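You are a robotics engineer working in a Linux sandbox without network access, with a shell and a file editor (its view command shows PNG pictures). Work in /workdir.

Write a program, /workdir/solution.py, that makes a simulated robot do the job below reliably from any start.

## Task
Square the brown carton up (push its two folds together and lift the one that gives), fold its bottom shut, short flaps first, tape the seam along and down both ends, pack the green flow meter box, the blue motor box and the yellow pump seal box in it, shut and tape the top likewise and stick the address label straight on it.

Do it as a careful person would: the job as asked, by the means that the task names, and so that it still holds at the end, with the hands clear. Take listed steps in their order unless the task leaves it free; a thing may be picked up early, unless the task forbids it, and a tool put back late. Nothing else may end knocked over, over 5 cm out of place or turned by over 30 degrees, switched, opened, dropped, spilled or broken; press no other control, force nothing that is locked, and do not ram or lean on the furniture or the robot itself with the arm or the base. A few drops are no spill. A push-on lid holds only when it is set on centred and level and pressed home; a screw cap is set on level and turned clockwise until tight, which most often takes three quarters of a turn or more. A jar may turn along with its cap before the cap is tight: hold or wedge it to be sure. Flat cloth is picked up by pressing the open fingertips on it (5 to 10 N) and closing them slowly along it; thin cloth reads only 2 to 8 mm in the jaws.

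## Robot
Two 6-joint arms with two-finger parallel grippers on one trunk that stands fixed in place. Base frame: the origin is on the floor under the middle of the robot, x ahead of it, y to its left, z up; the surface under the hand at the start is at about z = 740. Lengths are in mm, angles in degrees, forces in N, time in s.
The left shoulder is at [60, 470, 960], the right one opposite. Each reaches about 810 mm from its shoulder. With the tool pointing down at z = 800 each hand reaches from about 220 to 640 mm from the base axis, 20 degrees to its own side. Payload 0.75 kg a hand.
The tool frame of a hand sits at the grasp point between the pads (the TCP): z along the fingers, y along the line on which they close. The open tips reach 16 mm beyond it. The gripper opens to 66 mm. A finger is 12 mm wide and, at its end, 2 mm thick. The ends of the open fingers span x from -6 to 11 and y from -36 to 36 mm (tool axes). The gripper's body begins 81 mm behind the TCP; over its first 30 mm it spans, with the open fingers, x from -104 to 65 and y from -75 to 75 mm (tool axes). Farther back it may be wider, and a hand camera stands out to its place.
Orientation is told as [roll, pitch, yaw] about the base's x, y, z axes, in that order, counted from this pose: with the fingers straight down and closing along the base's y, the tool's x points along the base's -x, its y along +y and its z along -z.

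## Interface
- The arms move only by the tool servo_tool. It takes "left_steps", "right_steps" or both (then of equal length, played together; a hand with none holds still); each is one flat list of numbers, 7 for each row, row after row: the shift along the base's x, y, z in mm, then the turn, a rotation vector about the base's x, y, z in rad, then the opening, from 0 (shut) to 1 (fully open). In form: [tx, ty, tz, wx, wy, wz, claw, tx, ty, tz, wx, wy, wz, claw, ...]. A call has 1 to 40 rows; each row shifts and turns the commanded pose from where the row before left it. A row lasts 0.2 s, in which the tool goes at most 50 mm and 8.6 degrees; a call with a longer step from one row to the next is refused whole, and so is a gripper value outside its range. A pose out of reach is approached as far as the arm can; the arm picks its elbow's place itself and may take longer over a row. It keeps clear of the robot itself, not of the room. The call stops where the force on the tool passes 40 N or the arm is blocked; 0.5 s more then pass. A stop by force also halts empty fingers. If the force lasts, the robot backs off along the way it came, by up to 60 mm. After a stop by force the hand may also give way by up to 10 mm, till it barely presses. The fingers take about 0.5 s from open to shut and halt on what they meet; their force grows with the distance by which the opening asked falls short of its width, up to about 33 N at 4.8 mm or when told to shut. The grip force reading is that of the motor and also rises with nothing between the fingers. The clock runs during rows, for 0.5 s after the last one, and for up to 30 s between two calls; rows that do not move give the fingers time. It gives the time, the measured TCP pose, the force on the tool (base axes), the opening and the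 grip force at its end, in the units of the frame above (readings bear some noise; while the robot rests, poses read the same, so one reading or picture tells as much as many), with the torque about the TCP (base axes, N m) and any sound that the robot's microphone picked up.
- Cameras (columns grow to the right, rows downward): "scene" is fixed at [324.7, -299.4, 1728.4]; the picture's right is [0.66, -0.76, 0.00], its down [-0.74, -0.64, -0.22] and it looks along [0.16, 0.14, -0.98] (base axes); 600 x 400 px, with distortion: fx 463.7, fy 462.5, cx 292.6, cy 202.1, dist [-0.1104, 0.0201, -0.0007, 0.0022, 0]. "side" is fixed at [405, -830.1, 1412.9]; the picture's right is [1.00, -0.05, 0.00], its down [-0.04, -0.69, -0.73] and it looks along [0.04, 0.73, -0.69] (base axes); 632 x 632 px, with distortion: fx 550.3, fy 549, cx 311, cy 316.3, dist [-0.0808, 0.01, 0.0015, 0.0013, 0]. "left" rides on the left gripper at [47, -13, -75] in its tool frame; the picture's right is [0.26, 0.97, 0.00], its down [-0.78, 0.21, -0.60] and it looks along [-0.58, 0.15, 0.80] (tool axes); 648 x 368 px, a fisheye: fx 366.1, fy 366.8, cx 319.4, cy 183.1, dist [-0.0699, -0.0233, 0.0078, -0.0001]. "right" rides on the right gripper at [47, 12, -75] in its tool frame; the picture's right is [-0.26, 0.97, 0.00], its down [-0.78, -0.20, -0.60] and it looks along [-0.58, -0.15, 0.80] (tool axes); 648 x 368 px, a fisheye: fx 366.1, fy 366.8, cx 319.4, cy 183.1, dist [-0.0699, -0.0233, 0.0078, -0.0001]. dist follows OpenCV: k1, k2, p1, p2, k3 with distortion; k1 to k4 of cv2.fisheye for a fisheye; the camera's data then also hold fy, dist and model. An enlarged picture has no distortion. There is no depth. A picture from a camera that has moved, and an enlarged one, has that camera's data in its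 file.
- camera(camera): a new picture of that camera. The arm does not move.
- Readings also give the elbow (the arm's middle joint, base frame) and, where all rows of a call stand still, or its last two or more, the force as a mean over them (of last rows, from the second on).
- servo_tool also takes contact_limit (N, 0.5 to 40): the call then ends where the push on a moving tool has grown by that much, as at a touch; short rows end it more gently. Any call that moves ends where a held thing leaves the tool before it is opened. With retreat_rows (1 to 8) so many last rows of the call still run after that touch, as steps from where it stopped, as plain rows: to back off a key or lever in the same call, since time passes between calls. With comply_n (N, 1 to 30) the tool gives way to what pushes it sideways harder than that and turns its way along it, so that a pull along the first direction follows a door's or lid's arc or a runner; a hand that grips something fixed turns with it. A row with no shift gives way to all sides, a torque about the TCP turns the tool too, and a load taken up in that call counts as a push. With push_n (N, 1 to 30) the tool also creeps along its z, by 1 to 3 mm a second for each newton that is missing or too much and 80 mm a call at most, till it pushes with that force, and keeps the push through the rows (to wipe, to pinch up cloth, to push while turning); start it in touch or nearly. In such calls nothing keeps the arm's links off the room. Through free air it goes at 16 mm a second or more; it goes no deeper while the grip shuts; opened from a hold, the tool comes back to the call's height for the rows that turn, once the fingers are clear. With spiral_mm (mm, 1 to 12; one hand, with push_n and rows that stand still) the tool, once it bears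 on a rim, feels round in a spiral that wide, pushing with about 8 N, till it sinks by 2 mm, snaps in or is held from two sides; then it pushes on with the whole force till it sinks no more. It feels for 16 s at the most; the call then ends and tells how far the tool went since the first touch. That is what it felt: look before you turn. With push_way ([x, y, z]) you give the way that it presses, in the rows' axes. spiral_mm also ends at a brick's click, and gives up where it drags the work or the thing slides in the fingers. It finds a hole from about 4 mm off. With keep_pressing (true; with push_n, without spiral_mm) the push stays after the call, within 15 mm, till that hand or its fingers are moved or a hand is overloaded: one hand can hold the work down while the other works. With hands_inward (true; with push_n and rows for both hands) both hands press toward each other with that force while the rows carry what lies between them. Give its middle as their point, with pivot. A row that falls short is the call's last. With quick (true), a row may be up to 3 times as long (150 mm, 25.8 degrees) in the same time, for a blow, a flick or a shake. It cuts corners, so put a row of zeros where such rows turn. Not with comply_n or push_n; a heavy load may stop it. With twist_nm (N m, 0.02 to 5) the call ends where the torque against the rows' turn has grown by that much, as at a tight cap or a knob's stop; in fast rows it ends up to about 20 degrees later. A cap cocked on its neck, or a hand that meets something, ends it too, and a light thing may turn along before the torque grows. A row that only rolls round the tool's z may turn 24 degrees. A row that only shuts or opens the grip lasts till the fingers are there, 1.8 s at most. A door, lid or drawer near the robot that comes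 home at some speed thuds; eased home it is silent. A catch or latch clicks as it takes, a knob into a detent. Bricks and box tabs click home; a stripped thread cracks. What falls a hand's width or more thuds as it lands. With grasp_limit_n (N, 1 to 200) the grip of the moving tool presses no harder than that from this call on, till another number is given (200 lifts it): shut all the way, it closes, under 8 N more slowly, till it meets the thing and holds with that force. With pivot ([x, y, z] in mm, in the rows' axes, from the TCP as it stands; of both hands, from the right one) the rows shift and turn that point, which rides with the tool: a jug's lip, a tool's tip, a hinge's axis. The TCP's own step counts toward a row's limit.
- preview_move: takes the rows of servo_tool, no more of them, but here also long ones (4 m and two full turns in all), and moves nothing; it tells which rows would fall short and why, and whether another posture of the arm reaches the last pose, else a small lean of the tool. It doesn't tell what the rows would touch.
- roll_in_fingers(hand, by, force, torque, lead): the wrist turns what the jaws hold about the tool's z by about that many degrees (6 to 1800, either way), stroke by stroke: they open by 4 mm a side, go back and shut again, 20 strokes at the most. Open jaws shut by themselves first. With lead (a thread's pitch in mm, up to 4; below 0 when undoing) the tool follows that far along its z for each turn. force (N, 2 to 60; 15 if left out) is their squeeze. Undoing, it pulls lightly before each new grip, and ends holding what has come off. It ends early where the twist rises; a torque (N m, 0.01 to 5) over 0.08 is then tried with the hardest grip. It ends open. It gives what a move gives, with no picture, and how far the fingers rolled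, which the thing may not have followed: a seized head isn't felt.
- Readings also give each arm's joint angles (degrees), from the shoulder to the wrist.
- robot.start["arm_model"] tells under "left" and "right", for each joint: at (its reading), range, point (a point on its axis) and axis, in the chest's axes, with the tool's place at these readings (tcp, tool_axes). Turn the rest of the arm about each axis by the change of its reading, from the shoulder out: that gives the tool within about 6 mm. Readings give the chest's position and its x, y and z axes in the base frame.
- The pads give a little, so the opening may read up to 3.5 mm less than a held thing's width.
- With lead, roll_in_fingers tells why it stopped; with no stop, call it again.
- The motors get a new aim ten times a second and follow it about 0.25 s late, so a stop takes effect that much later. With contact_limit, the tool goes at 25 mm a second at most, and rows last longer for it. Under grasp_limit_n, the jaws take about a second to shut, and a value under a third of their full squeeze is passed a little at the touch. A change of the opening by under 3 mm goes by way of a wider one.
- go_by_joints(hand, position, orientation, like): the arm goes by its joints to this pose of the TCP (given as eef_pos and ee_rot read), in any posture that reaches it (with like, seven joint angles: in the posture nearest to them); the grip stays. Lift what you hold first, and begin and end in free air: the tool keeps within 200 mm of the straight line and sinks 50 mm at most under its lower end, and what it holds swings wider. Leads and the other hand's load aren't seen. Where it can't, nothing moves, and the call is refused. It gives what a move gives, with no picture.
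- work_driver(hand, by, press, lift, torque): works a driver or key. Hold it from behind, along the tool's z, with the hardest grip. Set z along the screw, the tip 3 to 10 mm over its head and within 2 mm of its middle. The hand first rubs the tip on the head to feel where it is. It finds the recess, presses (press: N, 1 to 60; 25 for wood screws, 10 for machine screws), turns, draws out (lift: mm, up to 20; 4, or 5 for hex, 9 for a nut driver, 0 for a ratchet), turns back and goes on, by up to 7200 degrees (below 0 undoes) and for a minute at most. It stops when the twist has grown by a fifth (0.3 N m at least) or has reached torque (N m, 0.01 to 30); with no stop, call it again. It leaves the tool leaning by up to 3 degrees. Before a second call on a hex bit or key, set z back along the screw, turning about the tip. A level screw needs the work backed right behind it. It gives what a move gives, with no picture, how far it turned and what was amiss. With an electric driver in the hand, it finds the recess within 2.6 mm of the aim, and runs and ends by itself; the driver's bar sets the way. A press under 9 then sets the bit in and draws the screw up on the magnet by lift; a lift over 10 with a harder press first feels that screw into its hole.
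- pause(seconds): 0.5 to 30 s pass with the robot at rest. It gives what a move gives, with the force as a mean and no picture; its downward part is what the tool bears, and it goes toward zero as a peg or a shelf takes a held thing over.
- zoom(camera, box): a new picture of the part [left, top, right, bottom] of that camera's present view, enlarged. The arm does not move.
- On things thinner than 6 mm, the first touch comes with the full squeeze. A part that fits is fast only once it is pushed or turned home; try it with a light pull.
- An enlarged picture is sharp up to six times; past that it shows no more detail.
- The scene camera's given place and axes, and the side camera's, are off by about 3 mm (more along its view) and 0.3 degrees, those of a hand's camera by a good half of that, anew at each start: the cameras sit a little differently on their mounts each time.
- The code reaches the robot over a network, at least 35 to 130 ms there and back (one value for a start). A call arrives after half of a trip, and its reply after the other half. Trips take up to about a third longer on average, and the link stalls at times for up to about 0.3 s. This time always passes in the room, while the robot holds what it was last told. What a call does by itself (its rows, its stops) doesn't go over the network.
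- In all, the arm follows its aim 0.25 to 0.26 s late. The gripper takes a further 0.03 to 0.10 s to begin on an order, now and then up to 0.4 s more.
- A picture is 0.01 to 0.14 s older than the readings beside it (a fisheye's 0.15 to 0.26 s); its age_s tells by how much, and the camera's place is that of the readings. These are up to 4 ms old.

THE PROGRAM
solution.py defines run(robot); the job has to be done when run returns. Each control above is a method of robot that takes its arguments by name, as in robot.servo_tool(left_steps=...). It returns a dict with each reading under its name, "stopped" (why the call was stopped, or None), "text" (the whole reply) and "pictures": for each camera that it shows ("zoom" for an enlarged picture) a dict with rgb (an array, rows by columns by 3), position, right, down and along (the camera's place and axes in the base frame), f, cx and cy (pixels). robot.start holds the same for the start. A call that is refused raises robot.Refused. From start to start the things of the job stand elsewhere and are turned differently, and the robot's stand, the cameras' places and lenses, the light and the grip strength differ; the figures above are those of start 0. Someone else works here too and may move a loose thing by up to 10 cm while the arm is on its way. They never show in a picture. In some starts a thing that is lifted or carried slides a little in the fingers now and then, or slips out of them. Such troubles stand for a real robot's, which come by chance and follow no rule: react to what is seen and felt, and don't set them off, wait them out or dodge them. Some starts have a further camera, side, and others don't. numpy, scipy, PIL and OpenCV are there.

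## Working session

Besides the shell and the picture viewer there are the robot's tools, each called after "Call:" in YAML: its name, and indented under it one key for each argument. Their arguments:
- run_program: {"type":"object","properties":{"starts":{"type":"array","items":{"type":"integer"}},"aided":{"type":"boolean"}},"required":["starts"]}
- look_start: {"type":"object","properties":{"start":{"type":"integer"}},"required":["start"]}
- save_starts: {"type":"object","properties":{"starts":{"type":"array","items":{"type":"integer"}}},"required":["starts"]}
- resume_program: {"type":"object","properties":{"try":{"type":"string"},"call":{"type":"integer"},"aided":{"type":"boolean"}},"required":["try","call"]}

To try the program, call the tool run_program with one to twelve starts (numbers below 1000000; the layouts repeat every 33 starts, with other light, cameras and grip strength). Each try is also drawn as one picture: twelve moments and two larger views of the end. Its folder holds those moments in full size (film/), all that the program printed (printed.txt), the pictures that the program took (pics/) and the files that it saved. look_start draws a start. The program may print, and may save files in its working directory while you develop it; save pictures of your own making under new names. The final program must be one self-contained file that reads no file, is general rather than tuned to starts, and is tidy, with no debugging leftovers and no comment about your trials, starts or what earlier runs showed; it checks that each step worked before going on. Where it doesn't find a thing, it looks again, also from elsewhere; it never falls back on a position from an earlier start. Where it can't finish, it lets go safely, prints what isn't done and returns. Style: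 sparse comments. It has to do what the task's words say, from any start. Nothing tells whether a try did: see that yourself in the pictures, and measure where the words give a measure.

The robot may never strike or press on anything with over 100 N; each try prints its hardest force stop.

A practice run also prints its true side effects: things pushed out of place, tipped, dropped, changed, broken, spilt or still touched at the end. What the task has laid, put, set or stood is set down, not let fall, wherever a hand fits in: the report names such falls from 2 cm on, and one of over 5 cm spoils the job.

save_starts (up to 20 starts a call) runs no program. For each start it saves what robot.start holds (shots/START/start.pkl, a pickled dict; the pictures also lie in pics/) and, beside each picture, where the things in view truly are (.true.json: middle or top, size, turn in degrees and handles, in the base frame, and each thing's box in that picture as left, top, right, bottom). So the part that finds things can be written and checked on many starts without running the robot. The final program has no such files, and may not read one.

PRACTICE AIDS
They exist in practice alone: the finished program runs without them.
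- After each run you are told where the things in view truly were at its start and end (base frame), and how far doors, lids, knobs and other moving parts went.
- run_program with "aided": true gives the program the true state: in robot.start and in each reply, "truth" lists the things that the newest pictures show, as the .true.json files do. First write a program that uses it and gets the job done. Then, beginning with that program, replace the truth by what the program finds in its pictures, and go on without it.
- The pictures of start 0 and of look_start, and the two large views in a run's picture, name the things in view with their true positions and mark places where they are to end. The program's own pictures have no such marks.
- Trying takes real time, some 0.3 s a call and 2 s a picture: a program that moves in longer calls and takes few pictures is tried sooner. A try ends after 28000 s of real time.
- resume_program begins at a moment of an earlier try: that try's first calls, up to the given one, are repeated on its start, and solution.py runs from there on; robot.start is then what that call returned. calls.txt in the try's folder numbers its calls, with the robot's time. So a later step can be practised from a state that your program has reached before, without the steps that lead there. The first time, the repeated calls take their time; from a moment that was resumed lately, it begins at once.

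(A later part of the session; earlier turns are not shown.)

Call:
run_program:
  starts: [184,165,167,171,172,173,174,178,181,182,185,188]

```text
start 184: the program ran to its end; ended at 1058 s after 683 calls; force stops 0; side effects: none; picture: runs/088_start184/film.png
truly, at the start (base frame, mm): brown carton middle [383.0, -273.0, 742.0], turned -79.0 degrees; green flow meter box middle [441.0, 19.0, 759.0], turned 75.0 degrees; brown carton inside top [339.0, -281.0, 823.0], turned -79.0 degrees; blue motor box middle [298.0, -30.0, 760.0], turned -116.0 degrees; yellow pump seal box middle [539.0, -86.0, 754.0], turned 55.0 degrees; address label middle [538.0, 47.0, 815.0], turned -88.0 degrees; brown carton back wall middle [414.0, -430.0, 751.0], turned to 178.0 degrees (shut 90.0, open 0.0); brown carton left wall middle [378.0, -248.0, 748.0], turned to 2.0 degrees (shut 90.0, open 0.0); brown carton back top flap middle [503.0, -413.0, 751.0], turned to 0.0 degrees (shut 90.0, open 0.0); brown carton back bottom flap middle [324.0, -447.0, 751.0], turned to 0.0 degrees (shut 90.0, open 0.0); brown carton right wall middle [418.0, -455.0, 745.0], turned to 2.0 degrees (shut 90.0, open 0.0); brown carton left top flap middle [464.0, -232.0, 748.0], turned to 0.0 degrees (shut 90.0, open 0.0); brown carton front top flap middle [473.0, -256.0, 742.0], turned to 0.0 degrees (shut 90.0, open 0.0); brown carton left bottom flap middle [293.0, -265.0, 748.0], turned to 0.0 degrees (shut 90.0, open 0.0); brown carton front bottom flap middle [294.0, -290.0, 742.0], turned to 0.0 degrees (shut 90.0, open 0.0); brown carton right top flap middle [504.0, -438.0, 745.0], turned to -0.0 degrees (shut 90.0, open 0.0)
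truly, at the end (base frame, mm): brown carton middle [423.0, -56.0, 792.0], turned -31.0 degrees; address label middle [400.0, -101.0, 845.0], turned -123.0 degrees; red tape gun middle [462.0, -640.0, 769.0], turned 1.0 degrees; torn diaphragm middle [370.0, 810.0, 748.0], turned -90.0 degrees
truly, parts that move: brown carton back wall turns from 90 (shut) to 0 (open) degrees: 178 at the start, 45 to 178 on the way, 90 at the end; brown carton left wall turns from 90 (shut) to 0 (open) degrees: 2 at the start, 2 to 135 on the way, 90 at the end; brown carton back top flap turns from 90 (shut) to 0 (open) degrees: 0 at the start, -54.8 to 90.3 on the way, 90.1 at the end; brown carton back bottom flap turns from 90 (shut) to 0 (open) degrees: 0 at the start, -2.9 to 90.3 on the way, 90 at the end; brown carton right wall turns from 90 (shut) to 0 (open) degrees: 2 at the start, 2 to 135 on the way, 90 at the end; brown carton left top flap turns from 90 (shut) to 0 (open) degrees: 0 at the start, 0 to 128.9 on the way, 89.9 at the end; brown carton front top flap turns from 90 (shut) to 0 (open) degrees: 0 at the start, -61.9 to 90.3 on the way, 90.2 at the end; brown carton left bottom flap turns from 90 (shut) to 0 (open) degrees: 0 at the start, 0 to 140.8 on the way, 89.8 at the end

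start 165: the program ran to its end; ended at 1020 s after 648 calls; force stops 0; side effects: none; picture: runs/088_start165/film.png
truly, at the start (base frame, mm): brown carton middle [444.0, -202.0, 742.0], turned -72.0 degrees; green flow meter box middle [384.0, -12.0, 759.0], turned 19.0 degrees; brown carton inside top [402.0, -216.0, 823.0], turned -72.0 degrees; blue motor box middle [574.0, -26.0, 760.0], turned -4.0 degrees; yellow pump seal box middle [324.0, 104.0, 754.0], turned 104.0 degrees; address label middle [533.0, 118.0, 815.0], turned -97.0 degrees; brown carton left bottom flap middle [353.0, -205.0, 748.0], turned to 0.0 degrees (shut 90.0, open 0.0); brown carton front bottom flap middle [357.0, -230.0, 742.0], turned to 0.0 degrees (shut 90.0, open 0.0); brown carton left wall middle [437.0, -179.0, 748.0], turned to 2.0 degrees (shut 90.0, open 0.0); label feeder middle [566.0, 114.0, 777.0], turned -97.0 degrees; brown carton back bottom flap middle [406.0, -383.0, 751.0], turned to 0.0 degrees (shut 90.0, open 0.0); brown carton back wall middle [493.0, -355.0, 751.0], turned to 178.0 degrees (shut 90.0, open 0.0); brown carton left top flap middle [520.0, -152.0, 748.0], turned to 0.0 degrees (shut 90.0, open 0.0); brown carton right bottom flap middle [417.0, -405.0, 745.0], turned to -0.0 degrees (shut 90.0, open 0.0); brown carton front top flap middle [531.0, -175.0, 742.0], turned to 0.0 degrees (shut 90.0, open 0.0); brown carton right wall middle [500.0, -379.0, 745.0], turned to 2.0 degrees (shut 90.0, open 0.0)
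truly, at the end (base frame, mm): brown carton middle [432.0, -74.0, 792.0], turned -34.0 degrees; address label middle [403.0, -118.0, 845.0], turned -123.0 degrees; red tape gun middle [482.0, -619.0, 769.0], turned 35.0 degrees; torn diaphragm middle [370.0, 860.0, 748.0], turned -90.0 degrees
truly, parts that move: brown carton left bottom flap turns from 90 (shut) to 0 (open) degrees: 0 at the start, 0 to 140.2 on the way, 89.7 at the end; brown carton front bottom flap turns from 90 (shut) to 0 (open) degrees: 0 at the start, 0 to 90.3 on the way, 90 at the end; brown carton left wall turns from 90 (shut) to 0 (open) degrees: 2 at the start, 2 to 135 on the way, 90 at the end; brown carton back bottom flap turns from 90 (shut) to 0 (open) degrees: 0 at the start, -2.3 to 90.3 on the way, 90 at the end; brown carton back wall turns from 90 (shut) to 0 (open) degrees: 178 at the start, 45 to 178 on the way, 90 at the end; brown carton left top flap turns from 90 (shut) to 0 (open) degrees: 0 at the start, 0 to 128.8 on the way, 90 at the end; brown carton right bottom flap turns from 90 (shut) to 0 (open) degrees: -0 at the start, -0 to 140 on the way, 89.7 at the end; brown carton front top flap turns from 90 (shut) to 0 (open) degrees: 0 at the start, -59.6 to 90.3 on the way, 90.3 at the end

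start 167: the program ran to its end; ended at 1027 s after 652 calls; force stops 0; side effects: none; picture: runs/088_start167/film.png
truly, at the start (base frame, mm): brown carton middle [437.0, -244.0, 742.0], turned -11.0 degrees; green flow meter box middle [439.0, 201.0, 759.0], turned -140.0 degrees; brown carton inside top [429.0, -287.0, 823.0], turned -11.0 degrees; blue motor box middle [463.0, -39.0, 760.0], turned 143.0 degrees; yellow pump seal box middle [316.0, -53.0, 754.0], turned -109.0 degrees; address label middle [568.0, 113.0, 815.0], turned -72.0 degrees; brown carton left wall middle [413.0, -239.0, 748.0], turned to 2.0 degrees (shut 90.0, open 0.0); brown carton left bottom flap middle [396.0, -324.0, 748.0], turned to 0.0 degrees (shut 90.0, open 0.0); brown carton front bottom flap middle [419.0, -333.0, 742.0], turned to 0.0 degrees (shut 90.0, open 0.0); brown carton left top flap middle [430.0, -153.0, 748.0], turned to 0.0 degrees (shut 90.0, open 0.0); brown carton front top flap middle [455.0, -154.0, 742.0], turned to 0.0 degrees (shut 90.0, open 0.0); label feeder middle [599.0, 123.0, 777.0], turned -72.0 degrees; brown carton back wall middle [594.0, -275.0, 751.0], turned to 178.0 degrees (shut 90.0, open 0.0); brown carton back bottom flap middle [576.0, -364.0, 751.0], turned to 0.0 degrees (shut 90.0, open 0.0); brown carton right bottom flap middle [602.0, -365.0, 745.0], turned to -0.0 degrees (shut 90.0, open 0.0); brown carton back top flap middle [612.0, -185.0, 751.0], turned to 0.0 degrees (shut 90.0, open 0.0)
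truly, at the end (base frame, mm): brown carton middle [429.0, -64.0, 792.0], turned -32.0 degrees; address label middle [405.0, -107.0, 845.0], turned -124.0 degrees; red tape gun middle [444.0, -570.0, 769.0], turned 18.0 degrees; torn diaphragm middle [370.0, 860.0, 748.0], turned -90.0 degrees
truly, parts that move: brown carton left wall turns from 90 (shut) to 0 (open) degrees: 2 at the start, 2 to 135 on the way, 90 at the end; brown carton left bottom flap turns from 90 (shut) to 0 (open) degrees: 0 at the start, 0 to 141.1 on the way, 89.7 at the end; brown carton front bottom flap turns from 90 (shut) to 0 (open) degrees: 0 at the start, 0 to 90.3 on the way, 90 at the end; brown carton left top flap turns from 90 (shut) to 0 (open) degrees: 0 at the start, 0 to 129 on the way, 90 at the end; brown carton front top flap turns from 90 (shut) to 0 (open) degrees: 0 at the start, -62.2 to 90.3 on the way, 90.3 at the end; brown carton back wall turns from 90 (shut) to 0 (open) degrees: 178 at the start, 45 to 178 on the way, 90 at the end; brown carton back bottom flap turns from 90 (shut) to 0 (open) degrees: 0 at the start, -3.2 to 90.3 on the way, 90 at the end; brown carton right bottom flap turns from 90 (shut) to 0 (open) degrees: -0 at the start, -0 to 140.7 on the way, 89.7 at the end

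start 171: the program ran to its end; ended at 918 s after 600 calls; force stops 0; side effects: none; picture: runs/088_start171/film.png
truly, at the start (base frame, mm): brown carton middle [480.0, -130.0, 742.0], turned -90.0 degrees; green flow meter box middle [340.0, 173.0, 759.0], turned 74.0 degrees; brown carton inside top [435.0, -130.0, 823.0], turned -90.0 degrees; blue motor box middle [580.0, 19.0, 760.0], turned 104.0 degrees; yellow pump seal box middle [415.0, 55.0, 754.0], turned 104.0 degrees; address label middle [568.0, 160.0, 815.0], turned -90.0 degrees; label feeder middle [601.0, 160.0, 777.0], turned -90.0 degrees; brown carton left bottom flap middle [393.0, -105.0, 748.0], turned to 0.0 degrees (shut 90.0, open 0.0); brown carton front bottom flap middle [389.0, -130.0, 742.0], turned to 0.0 degrees (shut 90.0, open 0.0); brown carton back bottom flap middle [389.0, -290.0, 751.0], turned to 0.0 degrees (shut 90.0, open 0.0); brown carton right bottom flap middle [393.0, -315.0, 745.0], turned to -0.0 degrees (shut 90.0, open 0.0); brown carton left wall middle [480.0, -105.0, 748.0], turned to 2.0 degrees (shut 90.0, open 0.0); brown carton back wall middle [480.0, -290.0, 751.0], turned to 178.0 degrees (shut 90.0, open 0.0); brown carton right wall middle [480.0, -315.0, 745.0], turned to 2.0 degrees (shut 90.0, open 0.0); brown carton left top flap middle [567.0, -105.0, 748.0], turned to 0.0 degrees (shut 90.0, open 0.0); brown carton front top flap middle [571.0, -130.0, 742.0], turned to 0.0 degrees (shut 90.0, open 0.0)
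truly, at the end (base frame, mm): brown carton middle [437.0, -57.0, 792.0], turned -34.0 degrees; address label middle [413.0, -102.0, 845.0], turned -124.0 degrees; red tape gun middle [505.0, -567.0, 769.0], turned 7.0 degrees
truly, parts that move: brown carton left bottom flap turns from 90 (shut) to 0 (open) degrees: 0 at the start, 0 to 140.5 on the way, 89.7 at the end; brown carton front bottom flap turns from 90 (shut) to 0 (open) degrees: 0 at the start, 0 to 90.3 on the way, 90 at the end; brown carton back bottom flap turns from 90 (shut) to 0 (open) degrees: 0 at the start, -3.5 to 90.3 on the way, 90 at the end; brown carton right bottom flap turns from 90 (shut) to 0 (open) degrees: -0 at the start, -0 to 140 on the way, 89.7 at the end; brown carton left wall turns from 90 (shut) to 0 (open) degrees: 2 at the start, 2 to 135 on the way, 90.2 at the end; brown carton back wall turns from 90 (shut) to 0 (open) degrees: 178 at the start, 45 to 178 on the way, 89.8 at the end; brown carton right wall turns from 90 (shut) to 0 (open) degrees: 2 at the start, 2 to 135 on the way, 90.2 at the end; brown carton left top flap turns from 90 (shut) to 0 (open) degrees: 0 at the start, 0 to 128.9 on the way, 90 at the end

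start 172: the program ran to its end; ended at 885 s after 584 calls; force stops 0; side effects: none; picture: runs/088_start172/film.png
truly, at the start (base frame, mm): brown carton middle [436.0, -91.0, 742.0], turned -94.0 degrees; green flow meter box middle [415.0, 381.0, 759.0], turned -19.0 degrees; brown carton inside top [391.0, -87.0, 823.0], turned -94.0 degrees; blue motor box middle [327.0, 108.0, 760.0], turned 116.0 degrees; yellow pump seal box middle [454.0, 123.0, 754.0], turned 158.0 degrees; address label middle [560.0, 268.0, 815.0], turned -70.0 degrees; brown carton left bottom flap middle [351.0, -59.0, 748.0], turned to 0.0 degrees (shut 90.0, open 0.0); brown carton front bottom flap middle [345.0, -84.0, 742.0], turned to 0.0 degrees (shut 90.0, open 0.0); brown carton left wall middle [438.0, -66.0, 748.0], turned to 2.0 degrees (shut 90.0, open 0.0); label feeder middle [591.0, 279.0, 777.0], turned -70.0 degrees; brown carton back bottom flap middle [333.0, -243.0, 751.0], turned to 0.0 degrees (shut 90.0, open 0.0); brown carton left top flap middle [525.0, -72.0, 748.0], turned to 0.0 degrees (shut 90.0, open 0.0); brown carton back wall middle [424.0, -250.0, 751.0], turned to 178.0 degrees (shut 90.0, open 0.0); brown carton front top flap middle [527.0, -98.0, 742.0], turned to 0.0 degrees (shut 90.0, open 0.0); brown carton back top flap middle [515.0, -257.0, 751.0], turned to 0.0 degrees (shut 90.0, open 0.0)
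truly, at the end (base frame, mm): brown carton middle [431.0, -50.0, 792.0], turned -31.0 degrees; address label middle [409.0, -94.0, 846.0], turned -121.0 degrees; red tape gun middle [468.0, -445.0, 769.0], turned -11.0 degrees
truly, parts that move: brown carton left bottom flap turns from 90 (shut) to 0 (open) degrees: 0 at the start, 0 to 141 on the way, 89.7 at the end; brown carton front bottom flap turns from 90 (shut) to 0 (open) degrees: 0 at the start, 0 to 90.3 on the way, 90 at the end; brown carton left wall turns from 90 (shut) to 0 (open) degrees: 2 at the start, 2 to 135 on the way, 90 at the end; brown carton back bottom flap turns from 90 (shut) to 0 (open) degrees: 0 at the start, -2.3 to 90.3 on the way, 90 at the end; brown carton left top flap turns from 90 (shut) to 0 (open) degrees: 0 at the start, 0 to 129 on the way, 90 at the end; brown carton back wall turns from 90 (shut) to 0 (open) degrees: 178 at the start, 45 to 178 on the way, 90 at the end; brown carton front top flap turns from 90 (shut) to 0 (open) degrees: 0 at the start, -61.9 to 90.3 on the way, 90.3 at the end; brown carton back top flap turns from 90 (shut) to 0 (open) degrees: 0 at the start, -55.9 to 90.3 on the way, 90 at the end

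start 173: the program ran to its end; ended at 1076 s after 681 calls; force stops 0; side effects: none; picture: runs/088_start173/film.png
truly, at the start (base frame, mm): green flow meter box middle [316.0, 23.0, 759.0], turned 63.0 degrees; brown carton inside top [465.0, -185.0, 823.0], turned -88.0 degrees; blue motor box middle [381.0, 127.0, 760.0], turned 26.0 degrees; yellow pump seal box middle [478.0, 30.0, 754.0], turned -9.0 degrees; address label middle [498.0, 168.0, 815.0], turned -105.0 degrees; brown carton left bottom flap middle [421.0, -161.0, 748.0], turned to 0.0 degrees (shut 90.0, open 0.0); brown carton front bottom flap middle [418.0, -187.0, 742.0], turned to 0.0 degrees (shut 90.0, open 0.0); brown carton back bottom flap middle [423.0, -347.0, 751.0], turned to 0.0 degrees (shut 90.0, open 0.0); brown carton left wall middle [509.0, -159.0, 748.0], turned to 2.0 degrees (shut 90.0, open 0.0); brown carton right bottom flap middle [427.0, -372.0, 745.0], turned to -0.0 degrees (shut 90.0, open 0.0); brown carton back wall middle [514.0, -344.0, 751.0], turned to 178.0 degrees (shut 90.0, open 0.0); brown carton right wall middle [515.0, -369.0, 745.0], turned to 2.0 degrees (shut 90.0, open 0.0); brown carton left top flap middle [596.0, -157.0, 748.0], turned to 0.0 degrees (shut 90.0, open 0.0); brown carton front top flap middle [601.0, -182.0, 742.0], turned to 0.0 degrees (shut 90.0, open 0.0); label feeder middle [529.0, 159.0, 777.0], turned -105.0 degrees; brown carton back top flap middle [605.0, -342.0, 751.0], turned to 0.0 degrees (shut 90.0, open 0.0)
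truly, at the end (base frame, mm): brown carton middle [432.0, -46.0, 792.0], turned -31.0 degrees; address label middle [408.0, -90.0, 845.0], turned -121.0 degrees; red tape gun middle [487.0, -655.0, 769.0], turned -11.0 degrees; torn diaphragm middle [370.0, 860.0, 748.0], turned -90.0 degrees
truly, parts that move: brown carton left bottom flap turns from 90 (shut) to 0 (open) degrees: 0 at the start, 0 to 141.1 on the way, 89.7 at the end; brown carton front bottom flap turns from 90 (shut) to 0 (open) degrees: 0 at the start, 0 to 90.3 on the way, 90 at the end; brown carton back bottom flap turns from 90 (shut) to 0 (open) degrees: 0 at the start, -2.4 to 90.3 on the way, 90 at the end; brown carton left wall turns from 90 (shut) to 0 (open) degrees: 2 at the start, 2 to 135 on the way, 89.5 at the end; brown carton right bottom flap turns from 90 (shut) to 0 (open) degrees: -0 at the start, -0 to 140.1 on the way, 89.7 at the end; brown carton back wall turns from 90 (shut) to 0 (open) degrees: 178 at the start, 45 to 178 on the way, 90.5 at the end; brown carton right wall turns from 90 (shut) to 0 (open) degrees: 2 at the start, 2 to 135 on the way, 89.5 at the end; brown carton left top flap turns from 90 (shut) to 0 (open) degrees: 0 at the start, 0 to 129 on the way, 90 at the end

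start 174: the program ran to its end; ended at 932 s after 596 calls; force stops 0; side effects: none; picture: runs/088_start174/film.png
truly, at the start (base frame, mm): brown carton middle [480.0, -195.0, 742.0], turned -57.0 degrees; green flow meter box middle [349.0, 56.0, 759.0], turned -45.0 degrees; brown carton inside top [443.0, -219.0, 823.0], turned -57.0 degrees; blue motor box middle [308.0, -64.0, 760.0], turned 152.0 degrees; yellow pump seal box middle [331.0, 191.0, 754.0], turned 12.0 degrees; address label middle [537.0, 99.0, 815.0], turned -66.0 degrees; brown carton left bottom flap middle [393.0, -222.0, 748.0], turned to 0.0 degrees (shut 90.0, open 0.0); brown carton front bottom flap middle [404.0, -245.0, 742.0], turned to 0.0 degrees (shut 90.0, open 0.0); brown carton left wall middle [466.0, -174.0, 748.0], turned to 2.0 degrees (shut 90.0, open 0.0); brown carton back bottom flap middle [491.0, -379.0, 751.0], turned to 0.0 degrees (shut 90.0, open 0.0); brown carton left top flap middle [540.0, -126.0, 748.0], turned to 0.0 degrees (shut 90.0, open 0.0); brown carton right bottom flap middle [508.0, -398.0, 745.0], turned to -0.0 degrees (shut 90.0, open 0.0); brown carton back wall middle [567.0, -329.0, 751.0], turned to 178.0 degrees (shut 90.0, open 0.0); brown carton front top flap middle [557.0, -145.0, 742.0], turned to 0.0 degrees (shut 90.0, open 0.0); label feeder middle [567.0, 113.0, 777.0], turned -66.0 degrees
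truly, at the end (base frame, mm): brown carton middle [413.0, -65.0, 792.0], turned -32.0 degrees; address label middle [389.0, -106.0, 845.0], turned -123.0 degrees; red tape gun middle [495.0, -636.0, 769.0], turned -14.0 degrees; torn diaphragm middle [370.0, 860.0, 748.0], turned -90.0 degrees
truly, parts that move: brown carton left bottom flap turns from 90 (shut) to 0 (open) degrees: 0 at the start, 0 to 140.6 on the way, 89.7 at the end; brown carton front bottom flap turns from 90 (shut) to 0 (open) degrees: 0 at the start, -1.5 to 90.3 on the way, 90 at the end; brown carton left wall turns from 90 (shut) to 0 (open) degrees: 2 at the start, 2 to 135 on the way, 89.8 at the end; brown carton back bottom flap turns from 90 (shut) to 0 (open) degrees: 0 at the start, -3.3 to 90.3 on the way, 90 at the end; brown carton left top flap turns from 90 (shut) to 0 (open) degrees: 0 at the start, 0 to 129 on the way, 90 at the end; brown carton right bottom flap turns from 90 (shut) to 0 (open) degrees: -0 at the start, -0 to 139.9 on the way, 89.8 at the end; brown carton back wall turns from 90 (shut) to 0 (open) degrees: 178 at the start, 45 to 178 on the way, 90.2 at the end; brown carton front top flap turns from 90 (shut) to 0 (open) degrees: 0 at the start, -62.1 to 90.3 on the way, 90.2 at the end

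start 178: the program ran to its end; ended at 906 s after 582 calls; force stops 0; side effects: none; picture: runs/088_start178/film.png
truly, at the start (base frame, mm): brown carton middle [440.0, -105.0, 742.0], turned -63.0 degrees; green flow meter box middle [478.0, 271.0, 759.0], turned 38.0 degrees; brown carton inside top [401.0, -125.0, 823.0], turned -63.0 degrees; blue motor box middle [335.0, 105.0, 760.0], turned 118.0 degrees; yellow pump seal box middle [474.0, 127.0, 754.0], turned -67.0 degrees; address label middle [599.0, 174.0, 815.0], turned -78.0 degrees; brown carton left bottom flap middle [351.0, -122.0, 748.0], turned to 0.0 degrees (shut 90.0, open 0.0); brown carton front bottom flap middle [359.0, -146.0, 742.0], turned to 0.0 degrees (shut 90.0, open 0.0); brown carton left wall middle [429.0, -82.0, 748.0], turned to 2.0 degrees (shut 90.0, open 0.0); brown carton left top flap middle [506.0, -42.0, 748.0], turned to 0.0 degrees (shut 90.0, open 0.0); brown carton front top flap middle [521.0, -63.0, 742.0], turned to 0.0 degrees (shut 90.0, open 0.0); brown carton back bottom flap middle [432.0, -289.0, 751.0], turned to 0.0 degrees (shut 90.0, open 0.0); brown carton back wall middle [513.0, -247.0, 751.0], turned to 178.0 degrees (shut 90.0, open 0.0); brown carton right bottom flap middle [447.0, -309.0, 745.0], turned to -0.0 degrees (shut 90.0, open 0.0); label feeder middle [631.0, 181.0, 777.0], turned -78.0 degrees
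truly, at the end (base frame, mm): brown carton middle [424.0, -64.0, 792.0], turned -30.0 degrees; address label middle [403.0, -111.0, 845.0], turned -120.0 degrees; red tape gun middle [504.0, -515.0, 769.0], turned 16.0 degrees
truly, parts that move: brown carton left bottom flap turns from 90 (shut) to 0 (open) degrees: 0 at the start, 0 to 141.3 on the way, 89.7 at the end; brown carton front bottom flap turns from 90 (shut) to 0 (open) degrees: 0 at the start, 0 to 90.3 on the way, 90 at the end; brown carton left wall turns from 90 (shut) to 0 (open) degrees: 2 at the start, 2 to 135 on the way, 90 at the end; brown carton left top flap turns from 90 (shut) to 0 (open) degrees: 0 at the start, 0 to 128.8 on the way, 90 at the end; brown carton front top flap turns from 90 (shut) to 0 (open) degrees: 0 at the start, -59.5 to 90.3 on the way, 90.3 at the end; brown carton back bottom flap turns from 90 (shut) to 0 (open) degrees: 0 at the start, -3 to 90.3 on the way, 90 at the end; brown carton back wall turns from 90 (shut) to 0 (open) degrees: 178 at the start, 45 to 178 on the way, 90 at the end; brown carton right bottom flap turns from 90 (shut) to 0 (open) degrees: -0 at the start, -0 to 140.5 on the way, 89.7 at the end

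start 181: the program ran to its end; ended at 970 s after 619 calls; force stops 0; side effects: none; picture: runs/088_start181/film.png
truly, at the start (base frame, mm): brown carton middle [501.0, -217.0, 742.0], turned -101.0 degrees; green flow meter box middle [382.0, 229.0, 759.0], turned 31.0 degrees; brown carton inside top [457.0, -208.0, 823.0], turned -101.0 degrees; blue motor box middle [415.0, 3.0, 760.0], turned -127.0 degrees; yellow pump seal box middle [579.0, 0.0, 754.0], turned 169.0 degrees; address label middle [596.0, 201.0, 815.0], turned -112.0 degrees; brown carton left bottom flap middle [420.0, -175.0, 748.0], turned to 0.0 degrees (shut 90.0, open 0.0); brown carton front bottom flap middle [411.0, -199.0, 742.0], turned to 0.0 degrees (shut 90.0, open 0.0); brown carton left wall middle [505.0, -192.0, 748.0], turned to 2.0 degrees (shut 90.0, open 0.0); brown carton back bottom flap middle [381.0, -356.0, 751.0], turned to 0.0 degrees (shut 90.0, open 0.0); brown carton back wall middle [470.0, -373.0, 751.0], turned to 178.0 degrees (shut 90.0, open 0.0); brown carton right bottom flap middle [380.0, -382.0, 745.0], turned to -0.0 degrees (shut 90.0, open 0.0); brown carton left top flap middle [591.0, -209.0, 748.0], turned to 0.0 degrees (shut 90.0, open 0.0); brown carton front top flap middle [590.0, -234.0, 742.0], turned to 0.0 degrees (shut 90.0, open 0.0); brown carton back top flap middle [560.0, -391.0, 751.0], turned to 0.0 degrees (shut 90.0, open 0.0); label feeder middle [626.0, 188.0, 777.0], turned -112.0 degrees
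truly, at the end (base frame, mm): brown carton middle [437.0, -44.0, 792.0], turned -33.0 degrees; address label middle [411.0, -91.0, 845.0], turned -125.0 degrees; red tape gun middle [471.0, -565.0, 769.0], turned 9.0 degrees
truly, parts that move: brown carton left bottom flap turns from 90 (shut) to 0 (open) degrees: 0 at the start, 0 to 140.8 on the way, 89.7 at the end; brown carton front bottom flap turns from 90 (shut) to 0 (open) degrees: 0 at the start, 0 to 90.3 on the way, 90 at the end; brown carton left wall turns from 90 (shut) to 0 (open) degrees: 2 at the start, 2 to 135 on the way, 88.9 at the end; brown carton back bottom flap turns from 90 (shut) to 0 (open) degrees: 0 at the start, -3.3 to 90.3 on the way, 90 at the end; brown carton back wall turns from 90 (shut) to 0 (open) degrees: 178 at the start, 45 to 178 on the way, 91.1 at the end; brown carton right bottom flap turns from 90 (shut) to 0 (open) degrees: -0 at the start, -0 to 140.2 on the way, 89.7 at the end; brown carton left top flap turns from 90 (shut) to 0 (open) degrees: 0 at the start, 0 to 128.9 on the way, 90 at the end; brown carton front top flap turns from 90 (shut) to 0 (open) degrees: 0 at the start, -61.8 to 90.3 on the way, 90.3 at the end

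start 182: the program ran to its end; ended at 987 s after 626 calls; force stops 0; side effects: none; picture: runs/088_start182/film.png
truly, at the start (base frame, mm): green flow meter box middle [545.0, 35.0, 759.0], turned -25.0 degrees; brown carton inside top [547.0, -197.0, 823.0], turned -138.0 degrees; blue motor box middle [398.0, 41.0, 760.0], turned -32.0 degrees; yellow pump seal box middle [352.0, 162.0, 754.0], turned 123.0 degrees; address label middle [493.0, 206.0, 815.0], turned -124.0 degrees; brown carton back bottom flap middle [397.0, -270.0, 751.0], turned to 0.0 degrees (shut 90.0, open 0.0); brown carton right bottom flap middle [381.0, -290.0, 745.0], turned to -0.0 degrees (shut 90.0, open 0.0); brown carton front bottom flap middle [515.0, -163.0, 742.0], turned to 0.0 degrees (shut 90.0, open 0.0); brown carton left bottom flap middle [536.0, -148.0, 748.0], turned to 0.0 degrees (shut 90.0, open 0.0); brown carton back wall middle [459.0, -338.0, 751.0], turned to 178.0 degrees (shut 90.0, open 0.0); brown carton right wall middle [440.0, -355.0, 745.0], turned to 2.0 degrees (shut 90.0, open 0.0); brown carton left wall middle [595.0, -213.0, 748.0], turned to 2.0 degrees (shut 90.0, open 0.0); brown carton back top flap middle [520.0, -405.0, 751.0], turned to 0.0 degrees (shut 90.0, open 0.0); brown carton right top flap middle [499.0, -419.0, 745.0], turned to -0.0 degrees (shut 90.0, open 0.0); brown carton front top flap middle [638.0, -297.0, 742.0], turned to 0.0 degrees (shut 90.0, open 0.0); label feeder middle [521.0, 187.0, 777.0], turned -124.0 degrees
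truly, at the end (base frame, mm): brown carton middle [429.0, -64.0, 792.0], turned -31.0 degrees; address label middle [405.0, -111.0, 845.0], turned -123.0 degrees; red tape gun middle [504.0, -595.0, 769.0], turned -5.0 degrees; torn diaphragm middle [420.0, 860.0, 748.0], turned -90.0 degrees
truly, parts that move: brown carton back bottom flap turns from 90 (shut) to 0 (open) degrees: 0 at the start, -3.6 to 90.3 on the way, 90 at the end; brown carton right bottom flap turns from 90 (shut) to 0 (open) degrees: -0 at the start, -0 to 141 on the way, 89.7 at the end; brown carton front bottom flap turns from 90 (shut) to 0 (open) degrees: 0 at the start, 0 to 90.3 on the way, 90 at the end; brown carton left bottom flap turns from 90 (shut) to 0 (open) degrees: 0 at the start, 0 to 140.9 on the way, 89.7 at the end; brown carton back wall turns from 90 (shut) to 0 (open) degrees: 178 at the start, 45 to 178 on the way, 90.7 at the end; brown carton right wall turns from 90 (shut) to 0 (open) degrees: 2 at the start, 2 to 135 on the way, 89.3 at the end; brown carton left wall turns from 90 (shut) to 0 (open) degrees: 2 at the start, 2 to 135 on the way, 89.3 at the end; brown carton back top flap turns from 90 (shut) to 0 (open) degrees: 0 at the start, -56.5 to 90.3 on the way, 90.1 at the end

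start 185: the program ran to its end; ended at 999 s after 488 calls; force stops 0; side effects: none; picture: runs/088_start185/film.png
truly, at the start (base frame, mm): brown carton middle [442.0, -60.0, 742.0], turned -100.0 degrees; green flow meter box middle [382.0, 138.0, 759.0], turned 157.0 degrees; brown carton inside top [398.0, -53.0, 823.0], turned -100.0 degrees; blue motor box middle [358.0, 354.0, 760.0], turned -173.0 degrees; yellow pump seal box middle [541.0, 172.0, 754.0], turned 107.0 degrees; address label middle [666.0, 225.0, 815.0], turned -96.0 degrees; brown carton left bottom flap middle [360.0, -20.0, 748.0], turned to 0.0 degrees (shut 90.0, open 0.0); brown carton front bottom flap middle [352.0, -44.0, 742.0], turned to 0.0 degrees (shut 90.0, open 0.0); brown carton back bottom flap middle [324.0, -202.0, 751.0], turned to 0.0 degrees (shut 90.0, open 0.0); brown carton left wall middle [446.0, -36.0, 748.0], turned to 2.0 degrees (shut 90.0, open 0.0); brown carton back wall middle [413.0, -218.0, 751.0], turned to 178.0 degrees (shut 90.0, open 0.0); brown carton right bottom flap middle [323.0, -227.0, 745.0], turned to -0.0 degrees (shut 90.0, open 0.0); brown carton left top flap middle [532.0, -51.0, 748.0], turned to 0.0 degrees (shut 90.0, open 0.0); brown carton front top flap middle [532.0, -77.0, 742.0], turned to 0.0 degrees (shut 90.0, open 0.0); brown carton back top flap middle [503.0, -234.0, 751.0], turned to 0.0 degrees (shut 90.0, open 0.0); label feeder middle [699.0, 222.0, 777.0], turned -96.0 degrees
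truly, at the end (base frame, mm): brown carton middle [442.0, -60.0, 742.0], turned -100.0 degrees; green flow meter box middle [382.0, 138.0, 759.0], turned 157.0 degrees; brown carton inside top [398.0, -53.0, 823.0], turned -100.0 degrees; blue motor box middle [358.0, 354.0, 760.0], turned -173.0 degrees; yellow pump seal box middle [541.0, 172.0, 754.0], turned 107.0 degrees; address label middle [666.0, 225.0, 815.0], turned -96.0 degrees; red tape gun middle [528.0, -487.0, 769.0], turned 3.0 degrees
truly, parts that move: brown carton left bottom flap turns from 90 (shut) to 0 (open) degrees: 0 at the start, 0 to 0 on the way, 0 at the end; brown carton front bottom flap turns from 90 (shut) to 0 (open) degrees: 0 at the start, 0 to 0 on the way, 0 at the end; brown carton back bottom flap turns from 90 (shut) to 0 (open) degrees: 0 at the start, 0 to 0 on the way, 0 at the end; brown carton left wall turns from 90 (shut) to 0 (open) degrees: 2 at the start, 2 to 2 on the way, 2 at the end; brown carton back wall turns from 90 (shut) to 0 (open) degrees: 178 at the start, 178 to 178 on the way, 178 at the end; brown carton right bottom flap turns from 90 (shut) to 0 (open) degrees: -0 at the start, -0 to -0 on the way, -0 at the end; brown carton left top flap turns from 90 (shut) to 0 (open) degrees: 0 at the start, 0 to 0 on the way, 0 at the end; brown carton front top flap turns from 90 (shut) to 0 (open) degrees: 0 at the start, 0 to 0 on the way, 0 at the end
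Stopped: the boxes stay in the way. Not done: squaring the carton, standing it up, shutting the bottom, taping the bottom, turning the carton over, packing, shutting the top, taping the top, sticking the label on.

start 188: the program ran to its end; ended at 923 s after 594 calls; force stops 0; side effects: none; picture: runs/088_start188/film.png
truly, at the start (base frame, mm): brown carton middle [393.0, -111.0, 742.0], turned -83.0 degrees; green flow meter box middle [318.0, 151.0, 759.0], turned -5.0 degrees; brown carton inside top [349.0, -116.0, 823.0], turned -83.0 degrees; blue motor box middle [423.0, 85.0, 760.0], turned -162.0 degrees; yellow pump seal box middle [320.0, 236.0, 754.0], turned 99.0 degrees; address label middle [525.0, 134.0, 815.0], turned -110.0 degrees; label feeder middle [556.0, 123.0, 777.0], turned -110.0 degrees; brown carton left bottom flap middle [303.0, -96.0, 748.0], turned to 0.0 degrees (shut 90.0, open 0.0); brown carton front bottom flap middle [303.0, -121.0, 742.0], turned to 0.0 degrees (shut 90.0, open 0.0); brown carton left wall middle [390.0, -86.0, 748.0], turned to 2.0 degrees (shut 90.0, open 0.0); brown carton back bottom flap middle [322.0, -280.0, 751.0], turned to 0.0 degrees (shut 90.0, open 0.0); brown carton left top flap middle [477.0, -75.0, 748.0], turned to 0.0 degrees (shut 90.0, open 0.0); brown carton back wall middle [413.0, -269.0, 751.0], turned to 178.0 degrees (shut 90.0, open 0.0); brown carton front top flap middle [484.0, -100.0, 742.0], turned to 0.0 degrees (shut 90.0, open 0.0); brown carton back top flap middle [503.0, -258.0, 751.0], turned to 0.0 degrees (shut 90.0, open 0.0)
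truly, at the end (base frame, mm): brown carton middle [439.0, -59.0, 792.0], turned -32.0 degrees; address label middle [415.0, -103.0, 845.0], turned -122.0 degrees; red tape gun middle [480.0, -529.0, 769.0], turned 10.0 degrees
truly, parts that move: brown carton left bottom flap turns from 90 (shut) to 0 (open) degrees: 0 at the start, 0 to 141.1 on the way, 89.7 at the end; brown carton front bottom flap turns from 90 (shut) to 0 (open) degrees: 0 at the start, 0 to 90.3 on the way, 90 at the end; brown carton left wall turns from 90 (shut) to 0 (open) degrees: 2 at the start, 2 to 135 on the way, 90 at the end; brown carton back bottom flap turns from 90 (shut) to 0 (open) degrees: 0 at the start, -3.1 to 90.3 on the way, 90 at the end; brown carton left top flap turns from 90 (shut) to 0 (open) degrees: 0 at the start, 0 to 128.9 on the way, 90 at the end; brown carton back wall turns from 90 (shut) to 0 (open) degrees: 178 at the start, 45 to 178 on the way, 90 at the end; brown carton front top flap turns from 90 (shut) to 0 (open) degrees: 0 at the start, -57.1 to 90.3 on the way, 90.3 at the end; brown carton back top flap turns from 90 (shut) to 0 (open) degrees: 0 at the start, -54.8 to 90.3 on the way, 90.1 at the end
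```

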